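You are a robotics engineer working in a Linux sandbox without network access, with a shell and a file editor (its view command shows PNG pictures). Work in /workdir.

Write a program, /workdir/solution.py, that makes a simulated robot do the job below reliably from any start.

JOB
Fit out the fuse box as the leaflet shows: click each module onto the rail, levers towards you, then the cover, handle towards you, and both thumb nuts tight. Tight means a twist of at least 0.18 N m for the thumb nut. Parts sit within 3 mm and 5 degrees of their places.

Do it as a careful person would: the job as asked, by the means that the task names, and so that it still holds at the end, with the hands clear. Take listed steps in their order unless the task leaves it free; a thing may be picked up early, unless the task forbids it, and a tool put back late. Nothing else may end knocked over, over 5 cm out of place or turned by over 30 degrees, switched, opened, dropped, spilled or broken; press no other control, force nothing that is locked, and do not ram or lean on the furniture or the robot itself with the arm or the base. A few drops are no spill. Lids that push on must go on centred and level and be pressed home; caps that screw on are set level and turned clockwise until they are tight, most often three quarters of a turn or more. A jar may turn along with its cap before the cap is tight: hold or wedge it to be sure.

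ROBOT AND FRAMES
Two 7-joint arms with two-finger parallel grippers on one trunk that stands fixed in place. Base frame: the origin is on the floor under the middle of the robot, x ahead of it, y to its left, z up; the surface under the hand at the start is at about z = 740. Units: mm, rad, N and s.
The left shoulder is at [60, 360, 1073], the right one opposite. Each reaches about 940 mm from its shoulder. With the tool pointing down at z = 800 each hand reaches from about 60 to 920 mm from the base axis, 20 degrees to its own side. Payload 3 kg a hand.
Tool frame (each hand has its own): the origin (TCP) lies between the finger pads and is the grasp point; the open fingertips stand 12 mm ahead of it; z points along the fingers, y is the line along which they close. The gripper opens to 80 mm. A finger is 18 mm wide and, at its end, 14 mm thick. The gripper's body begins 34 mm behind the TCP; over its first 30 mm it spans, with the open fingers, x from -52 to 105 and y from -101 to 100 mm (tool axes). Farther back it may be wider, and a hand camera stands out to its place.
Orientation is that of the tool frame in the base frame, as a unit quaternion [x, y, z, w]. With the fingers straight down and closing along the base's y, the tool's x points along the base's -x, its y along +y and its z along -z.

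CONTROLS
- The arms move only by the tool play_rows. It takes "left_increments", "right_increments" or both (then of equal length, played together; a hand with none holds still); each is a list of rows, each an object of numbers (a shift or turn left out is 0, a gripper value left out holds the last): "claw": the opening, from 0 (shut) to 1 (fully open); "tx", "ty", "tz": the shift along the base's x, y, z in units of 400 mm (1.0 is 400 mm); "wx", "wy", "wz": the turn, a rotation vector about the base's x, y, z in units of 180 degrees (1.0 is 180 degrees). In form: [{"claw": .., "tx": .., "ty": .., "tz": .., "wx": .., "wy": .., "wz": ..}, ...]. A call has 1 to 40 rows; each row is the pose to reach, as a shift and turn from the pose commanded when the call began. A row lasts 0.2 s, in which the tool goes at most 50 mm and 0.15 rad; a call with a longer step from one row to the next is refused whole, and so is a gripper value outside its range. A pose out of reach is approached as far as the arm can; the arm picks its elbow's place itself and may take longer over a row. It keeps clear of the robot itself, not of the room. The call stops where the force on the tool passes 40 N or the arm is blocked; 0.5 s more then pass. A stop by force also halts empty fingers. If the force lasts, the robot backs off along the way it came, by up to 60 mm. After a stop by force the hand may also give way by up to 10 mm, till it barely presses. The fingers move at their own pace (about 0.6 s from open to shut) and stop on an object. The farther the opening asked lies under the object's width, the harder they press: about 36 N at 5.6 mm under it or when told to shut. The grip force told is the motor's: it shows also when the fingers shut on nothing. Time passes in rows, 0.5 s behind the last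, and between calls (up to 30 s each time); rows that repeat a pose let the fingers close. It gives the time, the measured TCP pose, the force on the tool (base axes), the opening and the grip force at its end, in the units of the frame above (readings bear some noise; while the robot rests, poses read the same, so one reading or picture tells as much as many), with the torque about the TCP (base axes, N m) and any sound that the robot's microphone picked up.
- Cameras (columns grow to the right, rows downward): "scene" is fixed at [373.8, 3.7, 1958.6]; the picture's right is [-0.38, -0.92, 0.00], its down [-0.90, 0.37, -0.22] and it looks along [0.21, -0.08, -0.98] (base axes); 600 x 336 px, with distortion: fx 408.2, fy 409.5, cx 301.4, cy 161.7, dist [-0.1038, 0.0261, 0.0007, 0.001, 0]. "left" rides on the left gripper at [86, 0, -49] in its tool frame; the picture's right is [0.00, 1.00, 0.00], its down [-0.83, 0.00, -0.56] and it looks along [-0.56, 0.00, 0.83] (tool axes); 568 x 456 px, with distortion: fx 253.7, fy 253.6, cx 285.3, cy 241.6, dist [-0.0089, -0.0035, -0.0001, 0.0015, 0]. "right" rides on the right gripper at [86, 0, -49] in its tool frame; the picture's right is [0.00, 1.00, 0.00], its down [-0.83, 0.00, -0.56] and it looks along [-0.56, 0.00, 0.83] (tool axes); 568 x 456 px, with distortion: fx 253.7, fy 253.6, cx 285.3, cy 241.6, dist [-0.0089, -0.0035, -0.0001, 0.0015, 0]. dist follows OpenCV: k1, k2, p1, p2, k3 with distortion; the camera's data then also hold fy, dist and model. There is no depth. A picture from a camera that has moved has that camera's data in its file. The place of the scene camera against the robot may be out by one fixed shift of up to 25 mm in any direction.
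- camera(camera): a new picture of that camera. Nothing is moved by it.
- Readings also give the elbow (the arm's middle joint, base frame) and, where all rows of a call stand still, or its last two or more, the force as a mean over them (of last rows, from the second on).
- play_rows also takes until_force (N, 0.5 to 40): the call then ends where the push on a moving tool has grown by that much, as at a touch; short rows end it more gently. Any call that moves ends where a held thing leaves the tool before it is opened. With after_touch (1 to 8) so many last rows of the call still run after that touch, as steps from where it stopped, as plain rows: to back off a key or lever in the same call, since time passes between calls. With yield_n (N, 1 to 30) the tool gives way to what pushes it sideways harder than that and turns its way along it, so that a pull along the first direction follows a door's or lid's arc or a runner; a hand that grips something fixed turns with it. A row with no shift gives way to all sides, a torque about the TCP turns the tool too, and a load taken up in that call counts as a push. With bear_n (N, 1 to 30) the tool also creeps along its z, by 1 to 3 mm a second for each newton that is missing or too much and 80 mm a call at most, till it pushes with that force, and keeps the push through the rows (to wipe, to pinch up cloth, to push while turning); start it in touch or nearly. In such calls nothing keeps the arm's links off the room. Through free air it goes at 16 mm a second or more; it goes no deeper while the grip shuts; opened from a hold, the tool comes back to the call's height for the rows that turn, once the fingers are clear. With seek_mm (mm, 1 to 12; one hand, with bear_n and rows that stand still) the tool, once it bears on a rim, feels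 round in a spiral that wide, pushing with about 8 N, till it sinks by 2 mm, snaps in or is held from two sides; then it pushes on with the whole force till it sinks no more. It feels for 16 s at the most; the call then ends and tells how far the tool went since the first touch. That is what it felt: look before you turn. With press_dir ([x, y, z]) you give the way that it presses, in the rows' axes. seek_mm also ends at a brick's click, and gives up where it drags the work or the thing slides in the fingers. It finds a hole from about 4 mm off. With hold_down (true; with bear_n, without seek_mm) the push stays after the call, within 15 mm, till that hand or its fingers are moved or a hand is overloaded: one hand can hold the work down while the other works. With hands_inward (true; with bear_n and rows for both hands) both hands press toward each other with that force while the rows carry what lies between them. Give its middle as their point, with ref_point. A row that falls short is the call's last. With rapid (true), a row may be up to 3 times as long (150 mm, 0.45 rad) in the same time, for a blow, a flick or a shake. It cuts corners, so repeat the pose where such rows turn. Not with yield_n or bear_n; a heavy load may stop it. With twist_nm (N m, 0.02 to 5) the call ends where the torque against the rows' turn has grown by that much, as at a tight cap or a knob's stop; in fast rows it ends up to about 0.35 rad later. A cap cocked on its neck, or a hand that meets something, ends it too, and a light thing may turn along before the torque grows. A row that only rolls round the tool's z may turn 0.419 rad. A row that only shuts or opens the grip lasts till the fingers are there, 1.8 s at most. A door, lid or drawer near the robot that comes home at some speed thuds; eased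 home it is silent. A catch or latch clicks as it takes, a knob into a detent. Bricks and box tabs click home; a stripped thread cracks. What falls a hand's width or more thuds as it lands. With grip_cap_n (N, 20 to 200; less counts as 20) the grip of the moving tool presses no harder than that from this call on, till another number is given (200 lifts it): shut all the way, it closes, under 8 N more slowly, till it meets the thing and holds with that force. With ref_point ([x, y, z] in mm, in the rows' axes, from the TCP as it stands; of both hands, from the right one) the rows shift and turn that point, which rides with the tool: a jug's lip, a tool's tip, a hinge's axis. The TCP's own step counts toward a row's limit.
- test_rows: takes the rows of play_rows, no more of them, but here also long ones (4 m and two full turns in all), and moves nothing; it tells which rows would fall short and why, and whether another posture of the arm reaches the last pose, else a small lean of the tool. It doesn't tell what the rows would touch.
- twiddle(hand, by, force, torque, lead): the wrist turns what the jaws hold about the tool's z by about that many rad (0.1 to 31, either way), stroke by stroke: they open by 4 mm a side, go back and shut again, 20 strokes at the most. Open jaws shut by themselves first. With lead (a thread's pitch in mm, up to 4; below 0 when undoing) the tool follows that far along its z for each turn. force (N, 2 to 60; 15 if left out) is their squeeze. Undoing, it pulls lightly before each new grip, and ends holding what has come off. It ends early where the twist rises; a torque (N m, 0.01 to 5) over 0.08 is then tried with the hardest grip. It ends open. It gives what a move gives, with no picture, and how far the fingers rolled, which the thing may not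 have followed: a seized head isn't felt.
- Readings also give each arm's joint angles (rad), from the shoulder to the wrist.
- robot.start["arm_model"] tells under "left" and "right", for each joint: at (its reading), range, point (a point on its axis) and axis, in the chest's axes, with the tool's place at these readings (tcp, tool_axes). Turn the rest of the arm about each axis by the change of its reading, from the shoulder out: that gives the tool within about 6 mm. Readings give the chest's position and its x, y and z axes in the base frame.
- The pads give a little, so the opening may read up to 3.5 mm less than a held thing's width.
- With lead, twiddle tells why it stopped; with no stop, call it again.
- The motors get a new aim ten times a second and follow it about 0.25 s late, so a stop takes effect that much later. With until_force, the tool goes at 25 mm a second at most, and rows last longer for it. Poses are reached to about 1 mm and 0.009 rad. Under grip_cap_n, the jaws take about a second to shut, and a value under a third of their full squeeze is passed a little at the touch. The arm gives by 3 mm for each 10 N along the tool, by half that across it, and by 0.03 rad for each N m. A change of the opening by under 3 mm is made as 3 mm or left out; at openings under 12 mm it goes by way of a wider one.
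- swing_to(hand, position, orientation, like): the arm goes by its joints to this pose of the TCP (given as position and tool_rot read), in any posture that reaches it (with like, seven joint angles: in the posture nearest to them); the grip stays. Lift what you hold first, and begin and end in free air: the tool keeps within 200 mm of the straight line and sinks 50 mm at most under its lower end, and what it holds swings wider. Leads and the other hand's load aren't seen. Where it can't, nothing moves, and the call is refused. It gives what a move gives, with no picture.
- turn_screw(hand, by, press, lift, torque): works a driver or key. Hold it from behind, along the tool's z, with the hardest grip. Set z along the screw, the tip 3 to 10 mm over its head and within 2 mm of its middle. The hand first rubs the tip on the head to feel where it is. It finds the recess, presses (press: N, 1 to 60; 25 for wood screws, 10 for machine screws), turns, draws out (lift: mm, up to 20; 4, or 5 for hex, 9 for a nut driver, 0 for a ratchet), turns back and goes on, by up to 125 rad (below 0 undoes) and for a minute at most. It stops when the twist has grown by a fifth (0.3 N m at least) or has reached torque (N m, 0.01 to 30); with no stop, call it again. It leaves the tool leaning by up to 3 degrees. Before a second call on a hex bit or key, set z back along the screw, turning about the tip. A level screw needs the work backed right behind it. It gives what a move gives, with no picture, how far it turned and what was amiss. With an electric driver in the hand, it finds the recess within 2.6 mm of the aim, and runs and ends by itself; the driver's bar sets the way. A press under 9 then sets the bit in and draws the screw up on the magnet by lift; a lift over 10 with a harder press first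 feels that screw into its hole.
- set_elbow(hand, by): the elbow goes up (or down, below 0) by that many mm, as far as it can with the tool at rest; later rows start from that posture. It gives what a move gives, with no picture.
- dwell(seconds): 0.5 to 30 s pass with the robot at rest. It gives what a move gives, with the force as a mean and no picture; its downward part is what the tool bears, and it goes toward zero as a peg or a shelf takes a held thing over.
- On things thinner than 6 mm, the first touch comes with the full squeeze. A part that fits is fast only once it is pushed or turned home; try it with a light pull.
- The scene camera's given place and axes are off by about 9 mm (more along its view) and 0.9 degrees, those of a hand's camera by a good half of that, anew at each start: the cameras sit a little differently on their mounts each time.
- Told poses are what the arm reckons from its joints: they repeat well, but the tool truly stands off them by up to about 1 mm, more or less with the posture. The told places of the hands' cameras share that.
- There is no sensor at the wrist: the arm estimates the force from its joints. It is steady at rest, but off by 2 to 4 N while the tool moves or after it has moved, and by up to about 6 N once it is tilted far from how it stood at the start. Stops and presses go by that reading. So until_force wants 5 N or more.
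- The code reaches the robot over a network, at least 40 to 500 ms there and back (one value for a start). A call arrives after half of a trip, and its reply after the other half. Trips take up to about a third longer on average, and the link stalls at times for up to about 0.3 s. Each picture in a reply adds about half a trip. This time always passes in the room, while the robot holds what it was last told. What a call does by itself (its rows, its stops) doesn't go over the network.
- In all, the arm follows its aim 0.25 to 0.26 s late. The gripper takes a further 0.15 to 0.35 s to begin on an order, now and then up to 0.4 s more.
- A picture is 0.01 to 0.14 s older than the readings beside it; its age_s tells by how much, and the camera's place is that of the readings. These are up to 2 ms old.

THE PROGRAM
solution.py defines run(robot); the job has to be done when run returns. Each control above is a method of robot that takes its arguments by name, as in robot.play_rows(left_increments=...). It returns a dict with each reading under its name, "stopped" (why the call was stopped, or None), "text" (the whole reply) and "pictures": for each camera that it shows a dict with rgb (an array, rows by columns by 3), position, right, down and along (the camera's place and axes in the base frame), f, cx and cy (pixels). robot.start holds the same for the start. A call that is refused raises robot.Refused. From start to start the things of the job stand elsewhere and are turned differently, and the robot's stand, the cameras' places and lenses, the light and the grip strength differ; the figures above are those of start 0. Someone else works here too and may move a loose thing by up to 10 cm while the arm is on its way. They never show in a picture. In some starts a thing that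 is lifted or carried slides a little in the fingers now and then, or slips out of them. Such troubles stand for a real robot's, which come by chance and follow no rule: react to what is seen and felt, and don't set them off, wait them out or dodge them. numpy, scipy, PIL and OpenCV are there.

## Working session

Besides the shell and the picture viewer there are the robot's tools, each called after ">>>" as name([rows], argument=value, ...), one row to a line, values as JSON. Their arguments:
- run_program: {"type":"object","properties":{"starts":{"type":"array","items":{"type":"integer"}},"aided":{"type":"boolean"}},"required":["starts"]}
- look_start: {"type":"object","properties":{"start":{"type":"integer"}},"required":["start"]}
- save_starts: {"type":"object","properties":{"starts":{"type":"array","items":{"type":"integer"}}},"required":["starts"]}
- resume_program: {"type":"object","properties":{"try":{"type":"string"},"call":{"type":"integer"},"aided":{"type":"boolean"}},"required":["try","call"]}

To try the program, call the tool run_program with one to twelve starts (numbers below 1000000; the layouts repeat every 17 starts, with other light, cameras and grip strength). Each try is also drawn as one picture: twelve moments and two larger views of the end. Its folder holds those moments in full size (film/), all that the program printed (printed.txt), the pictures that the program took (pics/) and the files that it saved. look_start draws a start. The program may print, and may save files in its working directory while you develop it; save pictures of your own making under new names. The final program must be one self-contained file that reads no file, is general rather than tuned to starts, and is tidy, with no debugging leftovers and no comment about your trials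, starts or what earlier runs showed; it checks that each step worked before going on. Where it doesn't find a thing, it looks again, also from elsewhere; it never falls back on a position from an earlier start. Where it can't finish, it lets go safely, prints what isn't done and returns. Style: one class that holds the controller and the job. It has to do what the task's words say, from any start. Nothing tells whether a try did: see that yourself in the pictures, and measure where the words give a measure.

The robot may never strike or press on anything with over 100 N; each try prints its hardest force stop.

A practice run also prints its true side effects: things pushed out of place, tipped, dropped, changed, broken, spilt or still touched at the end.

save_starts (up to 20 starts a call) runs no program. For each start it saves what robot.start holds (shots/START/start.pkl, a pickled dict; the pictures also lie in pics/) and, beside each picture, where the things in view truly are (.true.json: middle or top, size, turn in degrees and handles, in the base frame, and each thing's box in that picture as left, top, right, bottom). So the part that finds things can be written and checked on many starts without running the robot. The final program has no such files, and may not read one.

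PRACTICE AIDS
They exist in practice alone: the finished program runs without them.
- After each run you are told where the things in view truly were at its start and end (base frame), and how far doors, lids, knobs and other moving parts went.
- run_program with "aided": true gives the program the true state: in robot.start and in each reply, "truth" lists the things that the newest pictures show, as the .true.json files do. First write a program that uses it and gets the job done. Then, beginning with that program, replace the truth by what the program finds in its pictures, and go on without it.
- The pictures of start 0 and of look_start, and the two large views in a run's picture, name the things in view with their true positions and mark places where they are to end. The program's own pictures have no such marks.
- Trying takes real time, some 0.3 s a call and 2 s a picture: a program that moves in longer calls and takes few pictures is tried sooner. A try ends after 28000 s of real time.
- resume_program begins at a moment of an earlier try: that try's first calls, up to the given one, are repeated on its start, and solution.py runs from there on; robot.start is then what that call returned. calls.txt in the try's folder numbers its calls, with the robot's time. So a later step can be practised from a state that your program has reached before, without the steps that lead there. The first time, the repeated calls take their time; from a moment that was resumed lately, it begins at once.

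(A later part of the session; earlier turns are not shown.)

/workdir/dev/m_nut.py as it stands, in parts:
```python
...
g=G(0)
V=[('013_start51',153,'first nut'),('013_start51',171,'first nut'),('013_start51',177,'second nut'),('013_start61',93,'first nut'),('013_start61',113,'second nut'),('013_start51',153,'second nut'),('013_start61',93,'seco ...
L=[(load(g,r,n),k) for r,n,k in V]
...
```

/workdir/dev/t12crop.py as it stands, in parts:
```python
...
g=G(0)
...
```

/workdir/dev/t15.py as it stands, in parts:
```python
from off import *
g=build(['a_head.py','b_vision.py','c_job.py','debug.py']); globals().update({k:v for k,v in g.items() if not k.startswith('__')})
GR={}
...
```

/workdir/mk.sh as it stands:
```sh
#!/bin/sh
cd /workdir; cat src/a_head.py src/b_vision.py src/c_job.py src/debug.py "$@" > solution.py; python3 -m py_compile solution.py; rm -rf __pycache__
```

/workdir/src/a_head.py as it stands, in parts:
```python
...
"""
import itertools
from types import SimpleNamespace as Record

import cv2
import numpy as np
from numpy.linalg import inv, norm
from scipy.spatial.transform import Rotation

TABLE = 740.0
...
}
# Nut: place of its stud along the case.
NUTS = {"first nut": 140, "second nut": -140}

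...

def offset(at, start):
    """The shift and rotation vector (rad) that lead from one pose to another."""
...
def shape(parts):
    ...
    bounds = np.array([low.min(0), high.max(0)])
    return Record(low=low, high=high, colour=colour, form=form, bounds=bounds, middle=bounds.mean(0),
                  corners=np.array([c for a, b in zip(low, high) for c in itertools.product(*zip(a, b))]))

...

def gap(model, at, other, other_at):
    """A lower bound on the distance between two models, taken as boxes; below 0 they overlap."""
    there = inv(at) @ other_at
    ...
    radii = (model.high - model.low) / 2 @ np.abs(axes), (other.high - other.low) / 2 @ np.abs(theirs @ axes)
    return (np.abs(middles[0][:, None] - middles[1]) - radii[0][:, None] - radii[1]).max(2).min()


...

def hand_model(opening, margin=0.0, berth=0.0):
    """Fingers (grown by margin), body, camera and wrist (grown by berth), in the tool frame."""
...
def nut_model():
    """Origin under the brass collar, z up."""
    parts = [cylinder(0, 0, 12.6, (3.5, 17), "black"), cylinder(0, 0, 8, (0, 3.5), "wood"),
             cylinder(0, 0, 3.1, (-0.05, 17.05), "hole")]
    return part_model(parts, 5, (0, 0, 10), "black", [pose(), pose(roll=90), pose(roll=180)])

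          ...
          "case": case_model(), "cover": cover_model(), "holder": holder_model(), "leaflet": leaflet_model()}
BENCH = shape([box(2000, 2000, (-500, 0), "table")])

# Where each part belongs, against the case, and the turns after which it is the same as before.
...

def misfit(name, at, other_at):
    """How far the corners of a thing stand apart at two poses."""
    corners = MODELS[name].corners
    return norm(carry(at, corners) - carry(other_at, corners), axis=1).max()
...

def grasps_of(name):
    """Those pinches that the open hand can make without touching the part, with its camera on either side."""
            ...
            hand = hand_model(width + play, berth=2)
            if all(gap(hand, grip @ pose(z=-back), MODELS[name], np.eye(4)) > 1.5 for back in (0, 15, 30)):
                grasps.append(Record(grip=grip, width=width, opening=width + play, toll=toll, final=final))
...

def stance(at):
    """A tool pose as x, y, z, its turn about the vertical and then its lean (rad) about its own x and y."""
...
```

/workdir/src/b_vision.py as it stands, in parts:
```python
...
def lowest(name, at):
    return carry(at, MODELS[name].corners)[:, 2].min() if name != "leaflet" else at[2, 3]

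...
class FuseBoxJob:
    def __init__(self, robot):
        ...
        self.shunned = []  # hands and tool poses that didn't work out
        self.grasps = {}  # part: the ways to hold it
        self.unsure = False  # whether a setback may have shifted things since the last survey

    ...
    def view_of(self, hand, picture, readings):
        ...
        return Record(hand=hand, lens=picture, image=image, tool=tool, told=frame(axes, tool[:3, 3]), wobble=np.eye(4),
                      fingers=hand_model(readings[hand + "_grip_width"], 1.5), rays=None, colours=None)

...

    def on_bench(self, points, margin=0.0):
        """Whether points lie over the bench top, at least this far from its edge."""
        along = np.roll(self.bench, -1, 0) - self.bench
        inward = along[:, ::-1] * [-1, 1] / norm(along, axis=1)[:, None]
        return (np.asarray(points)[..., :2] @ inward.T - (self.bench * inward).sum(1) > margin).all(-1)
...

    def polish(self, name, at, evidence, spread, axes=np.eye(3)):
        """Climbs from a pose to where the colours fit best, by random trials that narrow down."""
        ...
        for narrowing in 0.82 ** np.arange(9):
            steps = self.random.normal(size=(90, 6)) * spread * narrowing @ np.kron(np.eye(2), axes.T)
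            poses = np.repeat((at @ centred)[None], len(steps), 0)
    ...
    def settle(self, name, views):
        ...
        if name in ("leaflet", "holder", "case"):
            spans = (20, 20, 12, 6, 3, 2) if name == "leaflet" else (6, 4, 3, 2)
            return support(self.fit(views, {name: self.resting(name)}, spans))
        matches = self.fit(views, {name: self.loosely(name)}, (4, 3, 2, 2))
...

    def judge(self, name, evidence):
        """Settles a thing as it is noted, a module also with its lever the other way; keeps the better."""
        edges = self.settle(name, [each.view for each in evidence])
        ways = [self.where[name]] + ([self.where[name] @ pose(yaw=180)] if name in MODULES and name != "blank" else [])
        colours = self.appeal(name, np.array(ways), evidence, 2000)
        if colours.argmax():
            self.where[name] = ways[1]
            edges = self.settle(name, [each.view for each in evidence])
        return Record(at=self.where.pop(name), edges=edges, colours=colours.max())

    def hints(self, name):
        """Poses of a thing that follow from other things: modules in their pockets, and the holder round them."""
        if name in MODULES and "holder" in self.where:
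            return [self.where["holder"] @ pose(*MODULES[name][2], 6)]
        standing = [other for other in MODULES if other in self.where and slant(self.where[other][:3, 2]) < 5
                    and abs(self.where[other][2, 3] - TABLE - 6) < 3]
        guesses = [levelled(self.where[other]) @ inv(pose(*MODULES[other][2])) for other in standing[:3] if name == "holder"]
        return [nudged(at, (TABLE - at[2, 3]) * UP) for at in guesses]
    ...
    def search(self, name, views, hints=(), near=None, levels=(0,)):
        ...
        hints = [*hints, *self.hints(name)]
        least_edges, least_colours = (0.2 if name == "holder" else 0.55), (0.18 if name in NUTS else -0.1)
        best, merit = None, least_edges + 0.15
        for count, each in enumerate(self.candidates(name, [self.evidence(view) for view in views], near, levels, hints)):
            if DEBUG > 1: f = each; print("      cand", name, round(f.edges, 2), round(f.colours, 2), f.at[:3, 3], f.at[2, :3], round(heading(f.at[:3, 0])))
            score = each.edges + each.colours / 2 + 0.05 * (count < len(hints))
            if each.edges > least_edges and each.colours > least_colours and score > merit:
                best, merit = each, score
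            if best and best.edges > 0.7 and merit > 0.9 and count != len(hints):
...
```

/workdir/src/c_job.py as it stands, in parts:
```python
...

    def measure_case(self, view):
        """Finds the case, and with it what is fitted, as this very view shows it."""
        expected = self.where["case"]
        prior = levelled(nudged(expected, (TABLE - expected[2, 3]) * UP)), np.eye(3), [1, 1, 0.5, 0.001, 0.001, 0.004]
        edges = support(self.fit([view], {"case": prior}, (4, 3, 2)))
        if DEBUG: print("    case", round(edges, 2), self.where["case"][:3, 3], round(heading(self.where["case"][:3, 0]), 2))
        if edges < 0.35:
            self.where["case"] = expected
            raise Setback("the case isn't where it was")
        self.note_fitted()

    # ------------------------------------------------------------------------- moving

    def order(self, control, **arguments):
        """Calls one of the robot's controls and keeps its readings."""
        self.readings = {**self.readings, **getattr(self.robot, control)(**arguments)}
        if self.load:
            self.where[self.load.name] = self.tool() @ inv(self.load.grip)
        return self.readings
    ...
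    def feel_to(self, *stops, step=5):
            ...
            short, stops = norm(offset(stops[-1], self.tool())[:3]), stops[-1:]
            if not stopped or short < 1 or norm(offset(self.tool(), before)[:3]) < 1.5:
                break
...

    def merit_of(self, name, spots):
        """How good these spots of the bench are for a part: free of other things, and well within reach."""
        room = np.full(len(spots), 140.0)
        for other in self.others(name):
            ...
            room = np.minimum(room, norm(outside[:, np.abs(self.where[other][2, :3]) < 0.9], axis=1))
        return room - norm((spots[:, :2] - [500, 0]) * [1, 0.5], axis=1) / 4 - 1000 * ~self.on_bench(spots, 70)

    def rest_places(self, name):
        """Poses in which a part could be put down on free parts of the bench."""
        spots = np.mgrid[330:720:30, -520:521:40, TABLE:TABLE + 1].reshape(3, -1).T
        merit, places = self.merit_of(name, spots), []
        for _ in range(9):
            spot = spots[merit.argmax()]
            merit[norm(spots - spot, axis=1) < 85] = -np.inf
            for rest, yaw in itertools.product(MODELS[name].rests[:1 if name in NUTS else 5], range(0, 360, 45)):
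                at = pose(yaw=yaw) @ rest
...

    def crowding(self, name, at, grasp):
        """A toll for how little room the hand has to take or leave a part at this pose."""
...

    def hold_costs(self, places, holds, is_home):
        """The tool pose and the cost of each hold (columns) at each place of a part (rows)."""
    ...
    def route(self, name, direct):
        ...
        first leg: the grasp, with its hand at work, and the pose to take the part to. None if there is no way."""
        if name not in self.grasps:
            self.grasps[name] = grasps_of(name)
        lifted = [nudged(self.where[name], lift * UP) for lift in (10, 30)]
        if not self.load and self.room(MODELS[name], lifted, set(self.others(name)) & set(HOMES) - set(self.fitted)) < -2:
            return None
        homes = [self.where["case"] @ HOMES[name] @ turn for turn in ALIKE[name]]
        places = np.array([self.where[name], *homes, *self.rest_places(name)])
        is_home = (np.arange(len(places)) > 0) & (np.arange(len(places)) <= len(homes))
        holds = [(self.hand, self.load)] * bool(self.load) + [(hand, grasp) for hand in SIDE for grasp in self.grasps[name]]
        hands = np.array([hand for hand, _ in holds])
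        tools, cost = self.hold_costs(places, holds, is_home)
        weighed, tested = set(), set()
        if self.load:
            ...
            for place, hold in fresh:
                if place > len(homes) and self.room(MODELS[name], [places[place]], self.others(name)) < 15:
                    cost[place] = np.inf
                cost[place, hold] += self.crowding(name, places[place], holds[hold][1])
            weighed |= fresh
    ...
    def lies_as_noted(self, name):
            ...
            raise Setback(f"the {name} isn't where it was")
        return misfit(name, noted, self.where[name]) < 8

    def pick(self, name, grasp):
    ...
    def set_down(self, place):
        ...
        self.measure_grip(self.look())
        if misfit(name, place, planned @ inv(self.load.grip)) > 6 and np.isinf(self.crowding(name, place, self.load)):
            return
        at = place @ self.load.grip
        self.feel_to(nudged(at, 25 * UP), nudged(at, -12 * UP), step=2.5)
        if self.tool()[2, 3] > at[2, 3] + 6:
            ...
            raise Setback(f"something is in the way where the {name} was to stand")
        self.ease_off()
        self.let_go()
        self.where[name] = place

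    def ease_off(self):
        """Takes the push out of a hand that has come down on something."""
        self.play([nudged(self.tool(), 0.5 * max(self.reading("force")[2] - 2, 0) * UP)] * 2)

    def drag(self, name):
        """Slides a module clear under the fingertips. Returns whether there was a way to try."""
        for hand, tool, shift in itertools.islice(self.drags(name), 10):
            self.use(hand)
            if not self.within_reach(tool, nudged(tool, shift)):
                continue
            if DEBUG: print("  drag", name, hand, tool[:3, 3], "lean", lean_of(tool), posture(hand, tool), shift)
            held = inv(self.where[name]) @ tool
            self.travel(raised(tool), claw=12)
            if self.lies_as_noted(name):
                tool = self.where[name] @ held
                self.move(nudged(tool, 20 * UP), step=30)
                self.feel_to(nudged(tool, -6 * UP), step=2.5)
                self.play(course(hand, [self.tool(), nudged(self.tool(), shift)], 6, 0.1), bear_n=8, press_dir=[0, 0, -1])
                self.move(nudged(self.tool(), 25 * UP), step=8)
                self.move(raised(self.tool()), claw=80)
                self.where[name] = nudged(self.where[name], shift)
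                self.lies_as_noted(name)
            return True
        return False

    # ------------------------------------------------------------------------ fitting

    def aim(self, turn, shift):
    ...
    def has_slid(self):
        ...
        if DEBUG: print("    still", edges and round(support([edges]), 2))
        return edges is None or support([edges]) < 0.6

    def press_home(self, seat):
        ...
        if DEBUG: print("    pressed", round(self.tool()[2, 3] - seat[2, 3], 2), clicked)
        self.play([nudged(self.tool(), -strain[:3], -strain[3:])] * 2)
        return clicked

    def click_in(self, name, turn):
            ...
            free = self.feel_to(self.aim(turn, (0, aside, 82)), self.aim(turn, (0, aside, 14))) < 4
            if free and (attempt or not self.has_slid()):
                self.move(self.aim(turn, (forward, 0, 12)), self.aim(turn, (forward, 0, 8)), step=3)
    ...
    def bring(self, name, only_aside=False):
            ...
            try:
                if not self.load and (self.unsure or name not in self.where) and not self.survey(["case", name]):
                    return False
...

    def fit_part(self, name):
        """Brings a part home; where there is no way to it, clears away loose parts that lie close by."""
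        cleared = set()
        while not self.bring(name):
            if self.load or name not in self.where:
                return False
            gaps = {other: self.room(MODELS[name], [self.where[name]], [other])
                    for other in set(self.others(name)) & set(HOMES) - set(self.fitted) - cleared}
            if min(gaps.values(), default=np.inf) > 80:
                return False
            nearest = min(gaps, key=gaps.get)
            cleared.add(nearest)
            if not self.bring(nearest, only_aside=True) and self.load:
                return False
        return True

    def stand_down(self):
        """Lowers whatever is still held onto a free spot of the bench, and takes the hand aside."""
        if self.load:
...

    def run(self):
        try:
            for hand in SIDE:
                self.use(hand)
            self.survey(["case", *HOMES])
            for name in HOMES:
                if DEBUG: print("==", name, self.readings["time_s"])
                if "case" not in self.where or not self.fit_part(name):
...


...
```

View /tmp/a.png

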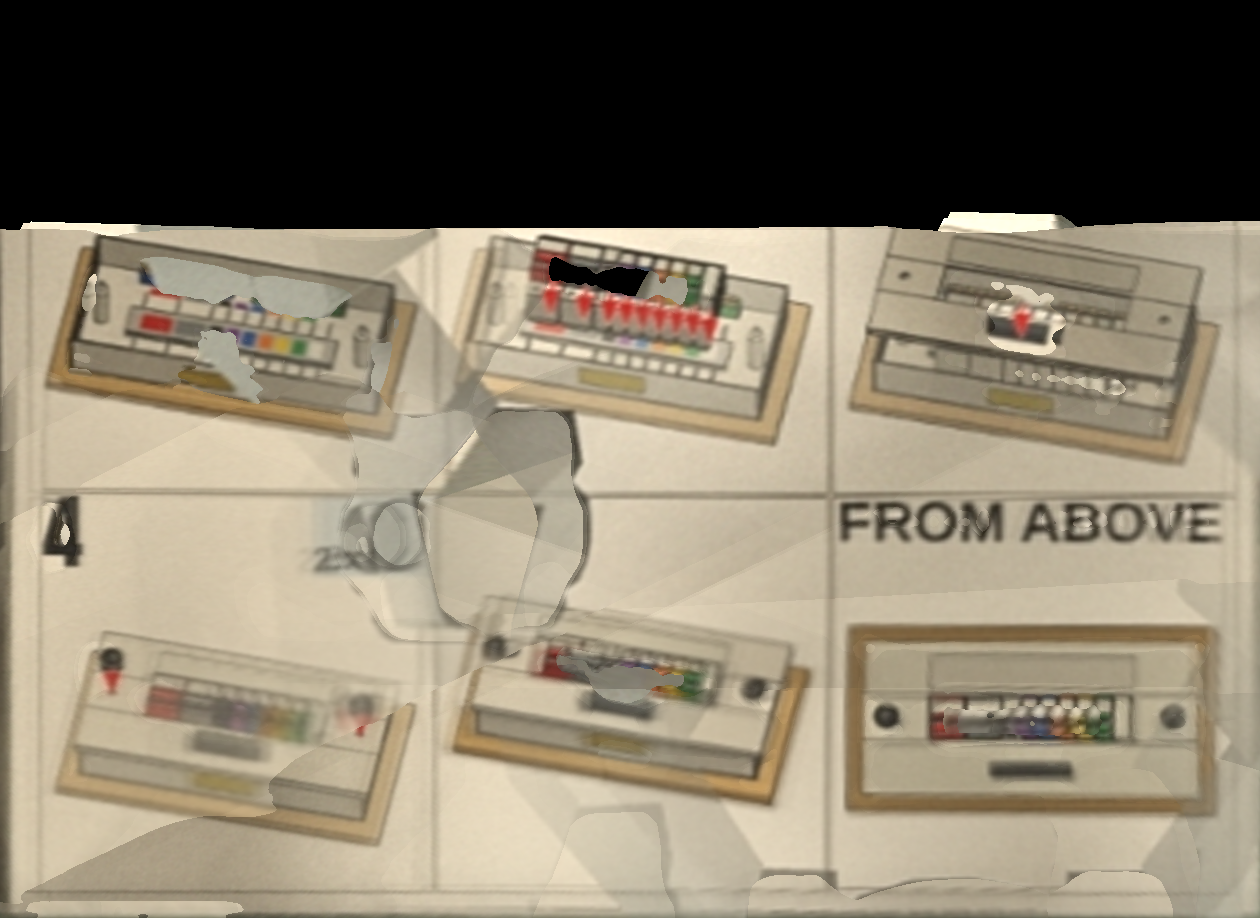

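```bash
cd /workdir; cp -r src /tmp/src_013; python3 - <<'E'
def sub(path, *pairs):
    s=open(path).read()
    for a,b in pairs:
        assert s.count(a)==1,(s.count(a),a)
        s=s.replace(a,b)
    open(path,'w').write(s)

sub('src/a_head.py',
('''def gap(model, at, other, other_at):
    """A lower bound on the distance between two models, taken as boxes; below 0 they overlap."""''',
'''def gap(model, at, other, other_at, shifts=((0, 0, 0),)):
    """A lower bound on the distance between two models, taken as boxes, with the first one
    at each of these shifts. Below 0 they overlap."""'''),
('''    return (np.abs(middles[0][:, None] - middles[1]) - radii[0][:, None] - radii[1]).max(2).min()
''','''    apart = (shifts @ at[:3, :3] @ axes)[:, None, None] + (middles[0][:, None] - middles[1])
    return (np.abs(apart) - (radii[0][:, None] + radii[1])).max(3).min((1, 2))


def underside(model, poses):
    """How high a model's lowest point is at each of these poses."""
    up = poses[..., 2, :3]
    return poses[..., 2, 3] + (up @ (model.low + model.high).T - np.abs(up) @ (model.high - model.low).T).min(-1) / 2
'''),
('''def offset(at, start):''','''def shifted(at, shifts):
    """A pose with each of these shifts."""
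    poses = np.repeat(at[None], len(shifts), 0)
    poses[:, :3, 3] += shifts
    return poses


def offset(at, start):'''),
('''BENCH = shape([box(2000, 2000, (-500, 0), "table")])
''',''),
('''

def misfit(''','''
# Where fingertips can press on a part to slide it, and the way that each such spot faces.
SPOTS = {**{name: [((0, s * thickness / 2, 26), s * LEFT) for s in (1, -1)] for name, (_, thickness, _) in MODULES.items()},
         **{name: [((0, 0, 17), UP)] for name in NUTS},
         "cover": [((x, y, 9), UP) for x, y in ((50, 0), (-50, 80), (-50, -80))]}


def misfit('''),
('''            if all(gap(hand, grip @ pose(z=-back), MODELS[name], np.eye(4)) > 1.5 for back in (0, 15, 30)):''',
'''            if gap(hand, grip, MODELS[name], np.eye(4), np.outer((0, -15, -30), way)).min() > 1.5:'''),
('''def stance(at):''','''def tightness(room):
    """A toll for a hand that has only this much room; endless where it would touch."""
    return np.where(room > 0.3, np.maximum(2.5 - room, 0) ** 2, np.inf)


def stance(at):'''),
('''import numpy as np
from numpy.linalg import inv, norm
''','''import numpy as np
from numpy.linalg import inv, norm
from scipy.sparse.csgraph import dijkstra
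'''),
)

sub('src/b_vision.py',
('''    def polish(self, name, at, evidence, spread, axes=np.eye(3)):''','''    def polish(self, name, at, evidence, spread):'''),
(''' * spread * narrowing @ np.kron(np.eye(2), axes.T)''',''' * spread * narrowing'''),
('''            spans = (20, 20, 12, 6, 3, 2) if name == "leaflet" else (6, 4, 3, 2)
''','''            at, spans = self.where[name], (20, 20, 12, 6, 3, 2) if name == "leaflet" else (6, 4, 3, 2)
            self.where[name] = pose(*at[:2, 3], TABLE, heading(at[:3, 0])) @ MODELS[name].rests[0]
'''),
('''    return carry(at, MODELS[name].corners)[:, 2].min() if name != "leaflet" else at[2, 3]''',
'''    return underside(MODELS[name], at) if name != "leaflet" else at[2, 3]'''),
)
E
cd dev; export OMP_NUM_THREADS=1 OPENBLAS_NUM_THREADS=1; cat > t18.py <<'E'
# statistics of true and false candidates
from off import *
g=build(['a_head.py','b_vision.py']); globals().update({k:v for k,v in g.items() if not k.startswith('__')}); g['DEBUG']=0
def nut(col):
    parts=[cylinder(0,0,12.6,(3.5,17),col),cylinder(0,0,8,(0,3.5),"wood"),cylinder(0,0,3.1,(-0.05,17.05),"hole")]
    return part_model(parts,5,(0,0,10),col,[pose(),pose(roll=90),pose(roll=180)])
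out=[]
for k in map(int,sys.argv[1:]):
    P=pics(k); J=FuseBoxJob(Fake({})); V=[J.view_of(handof(d),d,d['state']) for d in P]
    W,J.mount,J.bench,J.bench_colour=pickle.load(open(f'/tmp/est{k}.pkl','rb'))
    for name,col in [('first nut','black'),('first nut','sheen'),('black',0),('blue',0),('yellow',0),('blank',0),('grey',0)]:
        if col: MODELS[name]=nut(col)
        # true
        J.where={n:a for n,a in W.items() if n!=name}
        ev=[J.evidence(v) for v in V]
        t=next(J.candidates(name,ev,None,(),[W[name]])); out.append((k,name,col,'true',t.edges,t.colours,0))
        # false: the real one is explained by a stand-in, while another part is not known
        other={'first nut':'black','black':'purple','blue':'purple','yellow':'orange','blank':'black','grey':'red'}[name]
        MODELS['twin']=MODELS[name]; J.where={n:a for n,a in W.items() if n not in (name,other)}; J.where['twin']=W[name]
        ev=[J.evidence(v) for v in V]
        for c in J.candidates(name,ev,None,(0,6),[]):
            near=min(W,key=lambda n:norm(middle(n,W[n])-middle(name,c.at)))
            out.append((k,name,col,near,c.edges,c.colours,norm(middle(near,W[near])-middle(name,c.at))))
pickle.dump(out,open(f'/tmp/stat{sys.argv[1]}.pkl','wb'))
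E
(time python3 t18.py 17 19 21 23 25 27) 2>&1 | tail -4 & (python3 t18.py 18 20 22 24 29 32) 2>&1 | tail -4; wait; python3 - <<'E'
import pickle,numpy as np
R=pickle.load(open('/tmp/stat17.pkl','rb'))+pickle.load(open('/tmp/stat18.pkl','rb'))
for key in dict.fromkeys((r[1],r[2]) for r in R):
    A=[r for r in R if (r[1],r[2])==key]
    print(key,'TRUE',' '.join(f'{r[4]:.2f}/{r[5]:.2f}' for r in A if r[3]=='true'))
    F=sorted([r for r in A if r[3]!='true'],key=lambda r:-(r[4]+r[5]/2)); seen=set(); o=[]
    for r in F:
        if (r[0],r[3]) not in seen: seen.add((r[0],r[3])); o.append(f'{r[3][:4]}@{r[6]:.0f}:{r[4]:.2f}/{r[5]:.2f}')
    print('    FALSE',' '.join(o[:9]))
E
```

```text
real	3m14.060s
user	3m9.059s
sys	0m3.227s
('first nut', 'black') TRUE 0.97/0.16 0.93/0.09 0.94/0.11 0.96/0.15 0.98/0.14 0.97/-0.05 0.97/0.13 0.96/0.08 0.98/0.08 0.95/0.09 0.97/0.13 0.96/0.12
    FALSE grey@28:0.73/0.07 grey@24:0.74/0.05 grey@27:0.64/0.06 grey@28:0.64/0.05 grey@23:0.64/0.03 grey@27:0.58/0.01 grey@27:0.57/-0.01 grey@28:0.49/0.06 red@42:0.50/0.01
('first nut', 'sheen') TRUE 0.97/0.08 0.93/0.06 0.94/0.12 0.96/0.08 0.98/0.06 0.97/0.02 0.97/0.06 0.96/0.05 0.98/0.03 0.95/0.05 0.97/0.08 0.96/0.09
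    FALSE gree@46:0.76/0.04 grey@25:0.75/0.01 gree@29:0.72/0.05 gree@41:0.71/0.04 grey@28:0.66/0.13 red@45:0.70/0.03 hold@34:0.69/0.03 gree@46:0.69/0.02 oran@44:0.69/0.01
('black', 0) TRUE 0.83/0.15 0.88/0.08 0.94/0.26 0.83/0.13 0.92/0.18 0.87/0.24 0.86/0.20 0.93/0.16 0.85/0.15 0.83/0.22 0.87/0.18 0.77/0.20
    FALSE grey@7:0.95/0.00 leaf@224:0.81/0.01 leaf@232:0.78/0.01 case@53:0.75/-0.01 case@54:0.69/0.01 grey@15:0.65/-0.01 blac@32:0.71/-0.18 purp@17:0.62/-0.00 purp@18:0.58/-0.01
('blue', 0) TRUE 0.93/0.44 0.95/0.33 0.97/0.36 0.89/0.38 0.97/0.48 0.89/0.40 0.90/0.50 0.92/0.41 0.88/0.39 0.88/0.43 0.95/0.48 0.96/0.44
    FALSE blue@0:0.96/-0.01 blue@0:0.89/-0.02 case@89:0.89/-0.06 blue@0:0.82/-0.02 case@107:0.76/0.00 blue@23:0.67/-0.06 leaf@172:0.64/-0.03 red@120:0.56/-0.09 blac@53:0.53/-0.14
('yellow', 0) TRUE 0.85/0.31 0.87/0.41 0.97/0.22 0.90/0.37 0.90/0.32 0.88/0.40 0.86/0.30 0.78/0.29 0.72/0.33 0.83/0.38 0.86/0.26 0.87/0.37
    FALSE yell@0:0.91/-0.03 yell@1:0.86/-0.04 case@73:0.76/0.01 case@73:0.75/0.01 yell@1:0.76/-0.03 case@80:0.62/-0.12 purp@28:0.56/-0.10 yell@29:0.53/-0.08 purp@29:0.50/-0.09
('blank', 0) TRUE 0.80/0.83 0.94/0.21 0.85/0.99 0.97/0.16 0.88/0.90 0.87/0.85 0.70/0.91 0.73/1.01 0.86/1.00 0.82/0.83 0.82/0.99 0.81/0.86
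    FALSE case@45:0.89/0.21 case@44:0.83/0.20 leaf@226:0.87/-0.00 grey@4:0.85/-0.00 blac@3:0.80/-0.00 cove@128:0.77/0.00 case@71:0.70/0.04 grey@5:0.72/-0.00 cove@133:0.70/-0.01
('grey', 0) TRUE 0.93/0.55 0.96/0.61 0.93/0.61 0.86/0.47 0.95/0.54 0.90/0.45 0.91/0.48 0.83/0.52 0.91/0.68 0.85/0.61 0.95/0.63 0.92/0.54
    FALSE red@0:0.94/0.24 red@0:0.96/0.18 red@0:0.96/0.10 red@0:0.96/0.08 red@0:0.85/0.06 case@48:0.79/0.09 case@49:0.77/0.08 red@5:0.64/0.04 leaf@217:0.57/0.01
```

```bash
cd /workdir; python3 - <<'E'
s=open('src/a_head.py').read()
s=s.replace('''    return part_model(parts, 5, (0, 0, 10), "black", [pose(), pose(roll=90), pose(roll=180)])''','''    model = part_model(parts, 5, (0, 0, 10), "black", [pose(), pose(roll=90), pose(roll=180)])
    model.skin = skin_samples(shape(parts[:1]), 5)
    return model''')
open('src/a_head.py','w').write(s)
E
cd dev; export OMP_NUM_THREADS=1 OPENBLAS_NUM_THREADS=1; cat > t14.py <<'E'
from rv import *
from t12crop import crop
g=G(2); ims=[]
for col in ('black','sheen'):
  m=g['MODELS']['second nut']; m.skin=(m.skin[0],m.skin[1],m.skin[2]*0+g['COLOURS'].index(col))
  for rng in (range(180,194),range(194,208)):
    L=[load(g,'013_start51',n) for n in rng]
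    J=load(g,'013_start51',rng[-1]+1)[0]; views=[v for _,v,_ in L]
    J.load=None
    print(col,J.search('second nut',views,[g['pose'](451,-79,740)],levels=()),J.bench_colour)
for v in views:
    c=crop(J,v,np.array([451,-79,748.]),r=30)
    if c: ims.append(c[0]); print(v.hand,c[0][100,85,::-1],c[0][20,20,::-1])
sheet(ims,5,'/tmp/a.png')
E
python3 t14.py
```

```text
      cand second nut 0.97 0.21 [450.7  -79.   739.92] [-0. -0.  1.] 2
    found second nut 0.97 0.21 [450.7 -79.  739.9] [-0. -0.  1.] 2 of 1
black True {'left': array([75.36, 88.89, 67.46], dtype=float32), 'right': array([ 95.14, 104.39,  74.62], dtype=float32)}
      cand second nut 0.97 0.25 [450.5  -79.33 739.96] [-0. -0.  1.] -1
    found second nut 0.97 0.25 [450.5 -79.3 740. ] [-0. -0.  1.] -1 of 1
black True {'left': array([75.36, 88.89, 67.46], dtype=float32), 'right': array([ 95.14, 104.39,  74.62], dtype=float32)}
      cand second nut 0.97 0.56 [450.7  -79.   739.92] [-0. -0.  1.] 2
    found second nut 0.97 0.56 [450.7 -79.  739.9] [-0. -0.  1.] 2 of 1
sheen True {'left': array([75.36, 88.89, 67.46], dtype=float32), 'right': array([ 95.14, 104.39,  74.62], dtype=float32)}
      cand second nut 0.97 0.54 [450.5  -79.33 739.96] [-0. -0.  1.] -1
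    found second nut 0.97 0.54 [450.5 -79.3 740. ] [-0. -0.  1.] -1 of 1
sheen True {'left': array([75.36, 88.89, 67.46], dtype=float32), 'right': array([ 95.14, 104.39,  74.62], dtype=float32)}
left [2 2 1] [ 90 106  82]
left [56 54 51] [ 88 102  80]
left [18 19 15] [ 87 100  78]
right [2 0 0] [114 122  92]
right [70 64 55] [110 120  88]
right [71 65 56] [114 125  92]
right [18 17  9] [122 132  96]
```

View /tmp/a.png

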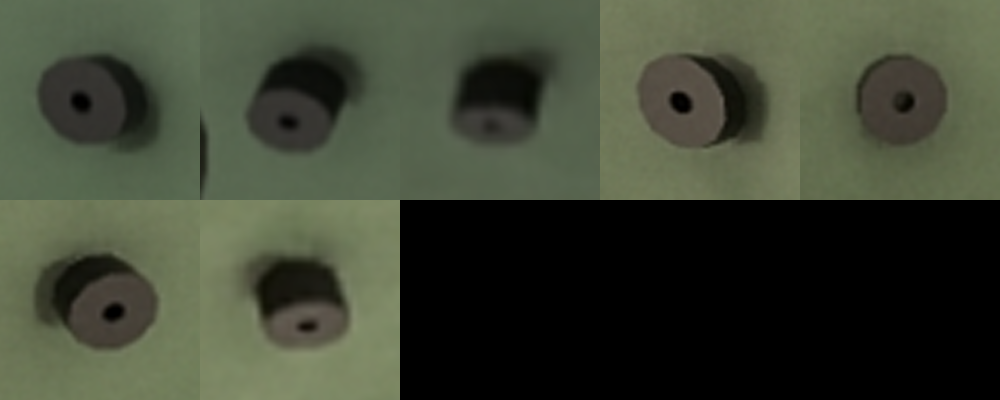

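```bash
cd /workdir; cat > dev/ed.py <<'E'
def sub(path, *pairs):
    s=open('/workdir/src/'+path).read()
    for a,b in pairs:
        assert s.count(a)==1,(s.count(a),a)
        s=s.replace(a,b)
    open('/workdir/src/'+path,'w').write(s)
def method(path, name, new):
    """replace a whole method (or delete it with new='')"""
    s=open('/workdir/src/'+path).read()
    i=s.index(f'    def {name}(')
    ends=[j for j in (s.find('\n    def ',i), s.find('\n    # ---',i), s.find('\n\ndef ',i)) if j>0]
    j=min(ends) if ends else len(s)
    s=s[:i]+new.strip('\n')+'\n'+s[j:] if new else s[:i]+s[j+1:]
    open('/workdir/src/'+path,'w').write(s)
E
cd dev; python3 - <<'E'
from ed import *
sub('a_head.py',
('''cylinder(0, 0, 12.6, (3.5, 17), "black")''','''cylinder(0, 0, 12.6, (3.5, 17), "sheen")'''),
('''(0, 0, 10), "black", [pose(), pose(roll=90), pose(roll=180)]''','''(0, 0, 10), "sheen", [pose(), pose(roll=90), pose(roll=180)]'''))
method('b_vision.py','judge','''
    def judge(self, name, evidence):
        """Settles a thing as it is noted, a module also with its lever the other way; keeps the better.
        It is mistaken if it would lie inside something else, or if it looks more like a module not yet found."""
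        edges = self.settle(name, [each.view for each in evidence])
        ways = [self.where[name]] + ([self.where[name] @ pose(yaw=180)] if name in MODULES and name != "blank" else [])
        colours = self.appeal(name, np.array(ways), evidence, 2000)
        if colours.argmax():
            self.where[name] = ways[1]
            edges = self.settle(name, [each.view for each in evidence])
        at = self.where.pop(name)
        rivals = [other for other in MODULES if name in MODULES and other not in (name, "blank", *self.where)
                  and MODULES[other][1] == MODULES[name][1]]
        mistaken = (name in HOMES and self.room(MODELS[name], at, self.where)[0] < -6
                    or any(self.appeal(other, at[None], evidence, 2000)[0] > colours.max() + 0.1 for other in rivals))
        return Record(at=at, edges=edges, colours=colours.max(), mistaken=mistaken)
''')
sub('b_vision.py',
('''(0.18 if name in NUTS else -0.1)''','''(0.18 if name in NUTS else 0.02)'''),
('''round(f.colours, 2), f.at[:3, 3]''','''round(f.colours, 2), f.mistaken, f.at[:3, 3]'''),
('''            score = each.edges + each.colours / 2 + 0.05 * (count < len(hints))
            if each.edges > least_edges and each.colours > least_colours and score > merit:
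''','''            hinted = count < len(hints)
            score = each.edges + each.colours / 2 + 0.05 * hinted
            coloured = each.colours > (-0.3 if hinted and each.edges > 0.75 else least_colours)
            if coloured and not each.mistaken and each.edges > least_edges and score > merit:
'''),
('''    def on_bench(self, points, margin=0.0):''','''    def room(self, model, at, names, shifts=((0, 0, 0),)):
        """The least gap between a model and the things named, up to 100, for each of these shifts of the model."""
        shifts = np.asarray(shifts, float)
        least = np.full(len(shifts), 100.0)
        for name in names:
            other, other_at = MODELS[name], self.where[name]
            apart = norm(carry(at, model.middle) + shifts - middle(name, other_at), axis=1)
            near = apart - model.radius - other.radius < least
            if near.any():
                least[near] = np.minimum(least[near], gap(model, at, other, other_at, shifts[near]))
        return least

    def on_bench(self, points, margin=0.0):'''),
('''        inward = along[:, ::-1]''','''        inward = along[:, ::-1]'''),
)
sub('a_head.py',
('''    return Record(low=low, high=high, colour=colour, form=form, bounds=bounds, middle=bounds.mean(0),
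                  corners=np.array([c for a, b in zip(low, high) for c in itertools.product(*zip(a, b))]))''',
'''    corners = np.array([c for a, b in zip(low, high) for c in itertools.product(*zip(a, b))])
    return Record(low=low, high=high, colour=colour, form=form, bounds=bounds, corners=corners,
                  middle=bounds.mean(0), radius=norm(bounds[1] - bounds[0]) / 2)'''),
('''def hand_model(opening''','''@functools.cache
def hand_model(opening'''),
('''import itertools
''','''import functools
import itertools
'''),
('''def grasps_of(name):''','''@functools.cache
def grasps_of(name):'''),
)
sub('b_vision.py',('''        self.grasps = {}  # part: the ways to hold it
''',''),
('''hand_model(readings[hand + "_grip_width"], 1.5)''','''hand_model(float(readings[hand + "_grip_width"]), 1.5)'''))

method('c_job.py','measure_case','''
    def measure_case(self, view):
        """Finds the case, by its own edges and those of the modules on its rail, as this very view shows it."""
        expected = self.where["case"]
        prior = levelled(nudged(expected, (TABLE - expected[2, 3]) * UP)), np.eye(3), [1, 1, 0.5, 0.001, 0.001, 0.004]
        pieces = {"case": np.eye(4), **{name: at for name, at in self.fitted.items() if name in MODULES}}
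        for span in (4, 3, 2):
            matches = [m for name in pieces for m in [self.match_edges(view, name, span)] if m]
            for m in matches:
                m.name, m.points = "case", carry(pieces[m.name], m.points)
            self.adjust(matches, {"case": prior}, span / 4)
            self.note_fitted()
        if DEBUG: print("    case", round(support(matches), 2), sum(m.bold.sum() for m in matches), self.where["case"][:3, 3], round(heading(self.where["case"][:3, 0]), 2))
        if support(matches) < 0.3:
            self.where["case"] = expected
            self.note_fitted()
            raise Setback("the case isn't where it was")
''')
method('c_job.py','room','')
method('c_job.py','crowding','''
    def clearance(self, name, at, grasp):
        """How much room the other things leave the hand to take or leave a part at this pose."""
        tool, others = at @ grasp.grip, self.others(name)
        back = -45 * tool[:3, 2]
        approach = [0 * back, back / 2, back, back + 40 * UP, back + max(CRUISE - tool[2, 3] - back[2], 0) * UP]
        return min(self.room(hand_model(grasp.opening, berth=3), tool, others, approach).min(),
                   self.room(hand_model(grasp.width, berth=3), tool, others, np.outer((0, 15, 45), UP)).min())
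''')
method('c_job.py','hold_costs','''
    def hold_costs(self, places, holds):
        """The tool pose and the cost of each hold (columns) at each place of a part (rows), on a bare bench."""
        hands = np.array([hand for hand, _ in holds])
        openings = np.array([grasp.opening for _, grasp in holds])
        tools = places[:, None] @ np.array([grasp.grip for _, grasp in holds])
        cost = np.tile([grasp.toll + 0.1 * (hand != self.hand) for hand, grasp in holds], (len(places), 1))
        for hand in SIDE:
            cost[:, hands == hand] += effort(hand, tools[:, hands == hand])
        for opening in set(openings):
            same = openings == opening
            cost[:, same] += tightness(underside(hand_model(opening, berth=3), tools[:, same]) - TABLE)
        for hand, at in self.shunned:
            cost[similar(tools, at) & (hands == hand)] += 6
        return tools, cost
''')
sub('c_job.py',
('''        if name not in self.grasps:
            self.grasps[name] = grasps_of(name)
        lifted = [nudged(self.where[name], lift * UP) for lift in (10, 30)]
        if not self.load and self.room(MODELS[name], lifted, set(self.others(name)) & set(HOMES) - set(self.fitted)) < -2:
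            return None
''','''        if not self.load and self.room(MODELS[name], self.where[name], self.loose(name), [10 * UP, 30 * UP]).min() < -2:
            return None
'''),
('''for grasp in self.grasps[name]]''','''for grasp in grasps_of(name)]'''),
('''        tools, cost = self.hold_costs(places, holds, is_home)
''','''        tools, cost = self.hold_costs(places, holds)
        cost += norm(places[:, :2, 3] - homes[0][:2, 3], axis=1)[:, None] / 2000
        cost[is_home] += np.where([grasp.final for _, grasp in holds], (lean_of(tools[is_home]) / 10) ** 2, np.inf)
'''),
('''self.room(MODELS[name], [places[place]], self.others(name)) < 15''','''self.room(MODELS[name], places[place], self.others(name))[0] < 15'''),
('''self.crowding(name, places[place], holds[hold][1])''','''tightness(self.clearance(name, places[place], holds[hold][1]))'''),
('''    def merit_of(self, name, spots):
        """How good these spots of the bench are for a part: free of other things, and well within reach."""
''','''    def loose(self, name):
        return [other for other in self.others(name) if other in HOMES and other not in self.fitted]

    def rest_places(self, name):
        """Poses in which a part could be put down on the bench: away from other things, and well within reach."""
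        spots = np.mgrid[330:720:30, -520:521:40, TABLE:TABLE + 1].reshape(3, -1).T
'''),
('''        return room - norm((spots[:, :2] - [500, 0]) * [1, 0.5], axis=1) / 4 - 1000 * ~self.on_bench(spots, 70)

    def rest_places(self, name):
        """Poses in which a part could be put down on free parts of the bench."""
        spots = np.mgrid[330:720:30, -520:521:40, TABLE:TABLE + 1].reshape(3, -1).T
        merit, places = self.merit_of(name, spots), []
''','''        merit = room - norm((spots[:, :2] - [500, 0]) * [1, 0.5], axis=1) / 4 - 1000 * ~self.on_bench(spots, 70)
        places = []
'''),
('''MODELS[name].rests[:1 if name in NUTS else 5]''','''MODELS[name].rests[:5]'''),
('''        if misfit(name, place, planned @ inv(self.load.grip)) > 6 and np.isinf(self.crowding(name, place, self.load)):
            return
        at = place @ self.load.grip
''','''        at, fingers = place @ self.load.grip, hand_model(self.load.opening, berth=3)
        if misfit(name, place, planned @ inv(self.load.grip)) > 6 and underside(fingers, at) < TABLE:
            return
'''),
('''        self.play([nudged(self.tool(), -strain[:3], -strain[3:])] * 2)
''','''        strain *= np.clip((self.reading("force")[2] + 1) / max(1.6 * -strain[2], 1), 0, 1)  # never so far as to pull
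        self.play([nudged(self.tool(), -strain[:3], -strain[3:])] * 2)
'''),
('''support([edges]) < 0.6''','''support([edges]) < 0.42'''),
('''if free and (attempt or not self.has_slid()):''','''if free and (attempt > 1 or not self.has_slid()):'''),
('''            gaps = {other: self.room(MODELS[name], [self.where[name]], [other])
                    for other in set(self.others(name)) & set(HOMES) - set(self.fitted) - cleared}
''','''            gaps = {other: self.room(MODELS[name], self.where[name], [other])[0]
                    for other in self.loose(name) if other not in cleared}
'''),
)
method('c_job.py','drags','''
    def presses(self, name):
        """Hands and tool poses with which the fingertips can press on a part that lies flat, the easiest first."""
        at, fingers = self.where[name], hand_model(12, berth=3)
        tools = [pose(*carry(at, spot), yaw, 180 + lean) @ pose(9 * np.sign(lean), 0, -12)
                 for spot, facing in SPOTS[name] if at[2, :3] @ facing > 0.85
                 for yaw in range(0, 360, 20) for lean in range(-60, 61, 15)]
        ways = sorted(((effort(hand, tool), hand, tool) for hand in SIDE for tool in tools), key=lambda way: way[0])
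        return [(hand, tool) for cost, hand, tool in ways if np.isfinite(cost) and underside(fingers, tool) > TABLE + 3
                and self.room(fingers, tool, self.others(name), np.outer((0, 30, 80, 160), UP)).min() > 2]

    def best_to_take(self, name, shifts, tolls):
        """Which of these shifts, each with its toll, brings a part to where it is easiest to take."""
        places = shifted(self.where[name], shifts)
        holds = [(hand, grasp) for hand in SIDE for grasp in grasps_of(name)]
        cost = self.hold_costs(places, holds)[1] + tolls[:, None]
        best, least = None, np.inf
        for place, hold in zip(*np.unravel_index(np.argsort(cost, None)[:8000], cost.shape)):
            if cost[place, hold] >= least:
                break
            total = cost[place, hold] + tightness(self.clearance(name, places[place], holds[hold][1]) - 6)
            if total < least:
                best, least = place, total
        return best

    def drags(self, name):
        """Plans a path on which a part slides to where it can be taken. Returns ways to begin it, the
        longest first: the hand, its pose with the fingertips on the part, and the shifts to go through."""
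        at, others, presses = self.where[name], self.others(name), self.presses(name)[:40]
        cells = 20.0 * np.mgrid[-13:14, -13:14, :1].reshape(3, -1).T
        gaps = np.array([self.room(MODELS[name], at, [other], cells) for other in others])
        free = (gaps > np.minimum(gaps[:, [len(cells) // 2]], 3) - 0.5).all(0) & self.on_bench(middle(name, at) + cells, 50)
        free[len(cells) // 2] = True
        cells, room = cells[free], gaps.min(0)[free].clip(0)
        start = norm(cells, axis=1).argmin()
        serves = np.array([np.isfinite(effort(hand, shifted(tool, cells)))
                           & (self.room(hand_model(12, berth=3), tool, others, cells) > 2) for hand, tool in presses])
        steps = norm(cells[:, None] - cells, axis=2)
        lengths, before = dijkstra(steps * (steps < 30) * (1 + 5 / (room + 2)) * np.where(serves.any(0), 1, 5),
                                   indices=start, return_predecessors=True)
        path = [self.best_to_take(name, cells, np.where(lengths > 0, lengths / 60, np.inf))]
        if path[0] is None:
            return []
        while before[path[0]] != start:
            path.insert(0, before[path[0]])
        ways = [(hand, tool, cells[path[:np.cumprod(serve[path]).sum()]]) for (hand, tool), serve in zip(presses, serves)]
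        return sorted((way for way in ways if len(way[2])), key=lambda way: -len(way[2]))
''')
method('c_job.py','drag','''
    def drag(self, name):
        """Slides a part under the fingertips towards where it can be taken. Returns whether there was a way to try."""
        for hand, tool, shifts in self.drags(name)[:12]:
            self.use(hand)
            if not self.within_reach(tool, *shifted(tool, shifts)):
                continue
            if DEBUG: print("  drag", name, hand, tool[:3, 3], "lean", lean_of(tool), posture(hand, tool), shifts[:, :2].tolist())
            held = inv(self.where[name]) @ tool
            self.travel(raised(tool), claw=12)
            if self.lies_as_noted(name):
                tool = self.where[name] @ held
                self.move(nudged(tool, 20 * UP), step=30)
                self.feel_to(nudged(tool, -6 * UP), step=2.5)
                path = course(hand, shifted(self.tool(), [0 * UP, *shifts]), 8, 0.1)
                self.play([self.tool()] * 3 + path, bear_n=8, press_dir=[0, 0, -1])
                self.move(nudged(self.tool(), 25 * UP), step=8)
                self.move(raised(self.tool()), claw=80)
                self.where[name] = nudged(self.where[name], shifts[-1])
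                self.lies_as_noted(name)
            return True
        return False
''')
E
cat > t8.py <<'E'
# offline planning through the whole job
from off import *
g=build(['a_head.py','b_vision.py','c_job.py','debug.py']); globals().update({k:v for k,v in g.items() if not k.startswith('__')})
import os; g['DEBUG']=int(os.environ.get('D',0))
def plan(J,names=HOMES):
    J.within_reach=lambda *a:True
    def use(h): J.hand=h
    J.use=use; out=[]
    for name in names:
        s=''
        for i in range(7):
            if name not in J.where: s+='MISSING'; break
            leg=J.route(name,True)
            if leg is None:
                t0=time.time(); d=J.drags(name)
                if not d: s+='NOWAY'; J.where[name]=J.where['case']@HOMES[name]; J.fitted[name]=HOMES[name]; break
                d=d[0]
                s+=f"DRAG{d[0][0]}({lean_of(d[1]):.0f}/{posture(d[0],d[1])[0]:.0f},{len(d[2])}{d[2][-1][:2].round()},{time.time()-t0:.0f}s)"; J.where[name]=nudged(J.where[name],d[2][-1]); continue
            a,b=J.where[name]@leg.grasp.grip,leg.place@leg.grasp.grip
            s+=f"{J.hand[0]}{leg.grasp.width}({lean_of(a):.0f}/{posture(J.hand,a)[0]:.0f},{lean_of(b):.0f}/{posture(J.hand,b)[0]:.0f})"
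            J.where[name]=leg.place
            if leg.turn is not None: J.fitted[name]=HOMES[name]@leg.turn; break
        out.append(name[:3]+':'+s)
    return out
if __name__=='__main__':
  for k in map(int,sys.argv[1:]):
    J=FuseBoxJob(Fake({})); J.where,J.mount,J.bench,J.bench_colour=pickle.load(open(f'/tmp/est{k}.pkl','rb')); t0=time.time()
    out=plan(J)
    print(k%17,round(time.time()-t0),' '.join(o for o in out if o.count('(')>2 or 'DRAG' in o or 'NOWAY' in o or 'MISS' in o),flush=True)
E
export OMP_NUM_THREADS=1 OPENBLAS_NUM_THREADS=1; python3 t8.py 18 19 29 & python3 t8.py 22 32 17; wait
```

```text
5 12 bla:DRAGl(0/465,1[-20.  20.],2s)l45(14/388,77/477)r45(0/466,0/536)
1 13 gre:DRAGl(30/678,3[-60.  40.],1s)l46(13/676,13/506)r45(52/531,38/449)l45(0/470,0/633)
2 11 gre:DRAGl(45/681,4[-80.  80.],1s)l46(13/675,13/508)r45(52/445,38/470)r45(0/493,0/600)
15 15 red:DRAGl(30/661,12[ 20. 240.],2s)l46(13/661,13/529)r45(52/459,38/455)r45(0/397,0/586)
0 11 bla:l45(0/407,0/569)l45(13/599,77/479)r45(0/400,0/536)
12 13 gre:DRAGl(30/694,7[-80. 120.],1s)l46(13/666,13/528)r45(52/502,38/408)r45(0/395,0/594) red:DRAGl(45/688,6[ 40. 120.],1s)l46(34/694,39/651)l45(52/470,38/609)r45(0/445,0/605)
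```

```bash
cd /workdir/dev; python3 - <<'E'
from ed import *
sub('c_job.py',
('''        return misfit(name, noted, self.where[name]) < 8
''','''        moved = misfit(name, noted, self.where[name])
        self.unsure |= moved > 25
        return moved < 8
'''),
('''    def ease_off(self):
        """Takes the push out of a hand that has come down on something."""
        self.play([nudged(self.tool(), 0.5 * max(self.reading("force")[2] - 2, 0) * UP)] * 2)
''','''    def lay_down(self):
        """Lowers the held part, just as it hangs, onto a free spot of the bench."""
        name = self.load.name
        spot = max((middle(name, at) for at in self.rest_places(name)), key=lambda spot: spot[1] * SIDE[self.hand] > 0)
        self.travel(nudged(raised(self.tool()), (spot - middle(name, self.where[name])) * [1, 1, 0]))
        self.feel_to(nudged(self.tool(), (TABLE - self.tool()[2, 3]) * UP))
        self.let_go()
        self.unsure = True
'''),
('''        self.ease_off()
        self.let_go()
        self.where[name] = place
''','''        self.let_go()
        self.where[name] = place
'''),
('''                self.ease_off()
                return
''','''                self.play([nudged(self.tool(), 0.5 * max(self.reading("force")[2] - 2, 0) * UP)] * 2)
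                return
'''),
('''            if not stopped or short < 1 or norm(offset(self.tool(), before)[:3]) < 1.5:''','''            if not stopped or short < 1 or norm(offset(self.tool(), before)[:3]) < 1.5:'''),
('''                if leg is None:
                    drags += 1
                    if self.load or drags > 4 or not self.drag(name):
                        return False
''','''                if leg is None and self.load:
                    self.lay_down()
                elif leg is None:
                    drags += 1
                    if drags > 6 or not self.drag(name):
                        return False
'''),
)
method('c_job.py','stand_down','')
method('c_job.py','run','''
    def run(self):
        try:
            for hand in SIDE:
                self.use(hand)
            self.survey(["case", *HOMES])
            for name in HOMES:
                if DEBUG: print("==", name, self.readings["time_s"])
                if not (self.fit_part(name) or self.fit_part(name)):
                    break
            if self.load:
                self.lay_down()
            self.park()
        except (Setback, self.robot.Refused) as trouble:
            print(f"Giving up: {trouble}.")
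        missing = [name for name in HOMES if name not in self.fitted]
        print(f"Not fitted: {', '.join(missing)}." if missing else "The fuse box is fitted out.")
''')
method('c_job.py','fit_part','''
    def fit_part(self, name):
        """Brings a part home; where there is no way to it, clears away loose parts that lie close by."""
        cleared = set()
        while not self.bring(name):
            self.unsure = True
            if self.load or name not in self.where:
                return False
            gaps = {other: self.room(MODELS[name], self.where[name], [other])[0]
                    for other in self.loose(name) if other not in cleared}
            if min(gaps.values(), default=np.inf) > 80:
                return False
            nearest = min(gaps, key=gaps.get)
            cleared.add(nearest)
            if not self.bring(nearest, only_aside=True) and self.load:
                return False
        return True
''')
sub('c_job.py',('''if not self.load and (self.unsure or name not in self.where) and''','''if not self.load and (self.unsure or not {"case", name} <= set(self.where)) and'''))
E
cat > t5.py <<'E'
from off import *
g=build(['a_head.py','b_vision.py','c_job.py']); globals().update({k:v for k,v in g.items() if not k.startswith('__')})
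import os; g['DEBUG']=int(os.environ.get('D',0))
for k in map(int,sys.argv[1:]):
    t0=time.time(); P=pics(k); J=FuseBoxJob(Fake({})); V=[J.view_of(handof(d),d,d['state']) for d in P]
    G,_,_=pickle.load(open(f'/tmp/gt{k}.pkl','rb')); tours=[0]
    def tour(v):
        tours[0]+=1
        return V
    J.tour=tour
    ok=J.survey(['case',*HOMES])
    err={}
    for n,a in J.where.items():
        if n in NUTS: e=min(norm(a[:3,3]-G[q][:3,3]) for q in NUTS); r=slant(a[:3,2])
        else:
            e=norm(middle(n,a)-middle(n,G[n])); r=np.degrees(norm(offset(a,G[n])[3:]))
            if n=='blank': r=min(r,np.degrees(norm(offset(a@pose(yaw=180),G[n])[3:])))
        if e>(1.5 if n!='leaflet' else 10) or r>2: err[n]=(round(float(e),1),round(float(r)))
    print(k,ok,tours,'missing',set(MODELS)-set(J.where),'err',err,'t',round(time.time()-t0),flush=True)
    pickle.dump((J.where,J.mount,J.bench,J.bench_colour),open(f'/tmp/est{k}.pkl','wb'))
E
export OMP_NUM_THREADS=1 OPENBLAS_NUM_THREADS=1; python3 t5.py 17 19 21 23 25 27 29 31 33 & python3 t5.py 18 20 22 24 26 28 30 32; wait
```

```text
18 True [1] missing set() err {} t 26
17 True [1] missing set() err {} t 44
20 True [1] missing set() err {'black': (0.9, 2)} t 30
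22 True [1] missing set() err {'grey': (5.7, 99), 'blank': (4.8, 93)} t 57
24 True [1] missing set() err {'black': (0.5, 3)} t 33
26 True [1] missing set() err {} t 23
28 True [1] missing set() err {'second nut': (1.6, 0)} t 23
30 True [1] missing set() err {} t 23
32 True [1] missing set() err {} t 27
19 False [3] missing {'blue', 'yellow', 'purple', 'green', 'orange', 'grey'} err {'cover': (1.5, 0), 'holder': (6.2, 90), 'black': (304.4, 143), 'blank': (296.6, 101)} t 311
21 True [1] missing set() err {'first nut': (1.6, 0)} t 27
23 True [2] missing set() err {} t 89
25 True [1] missing set() err {} t 27
27 True [1] missing set() err {} t 28
29 True [1] missing set() err {'red': (2.0, 173)} t 25
31 True [1] missing set() err {} t 22
Still running in the background as job /tmp/bash_jobs.1000/67a0fb6cf663 (pid 4410).
```

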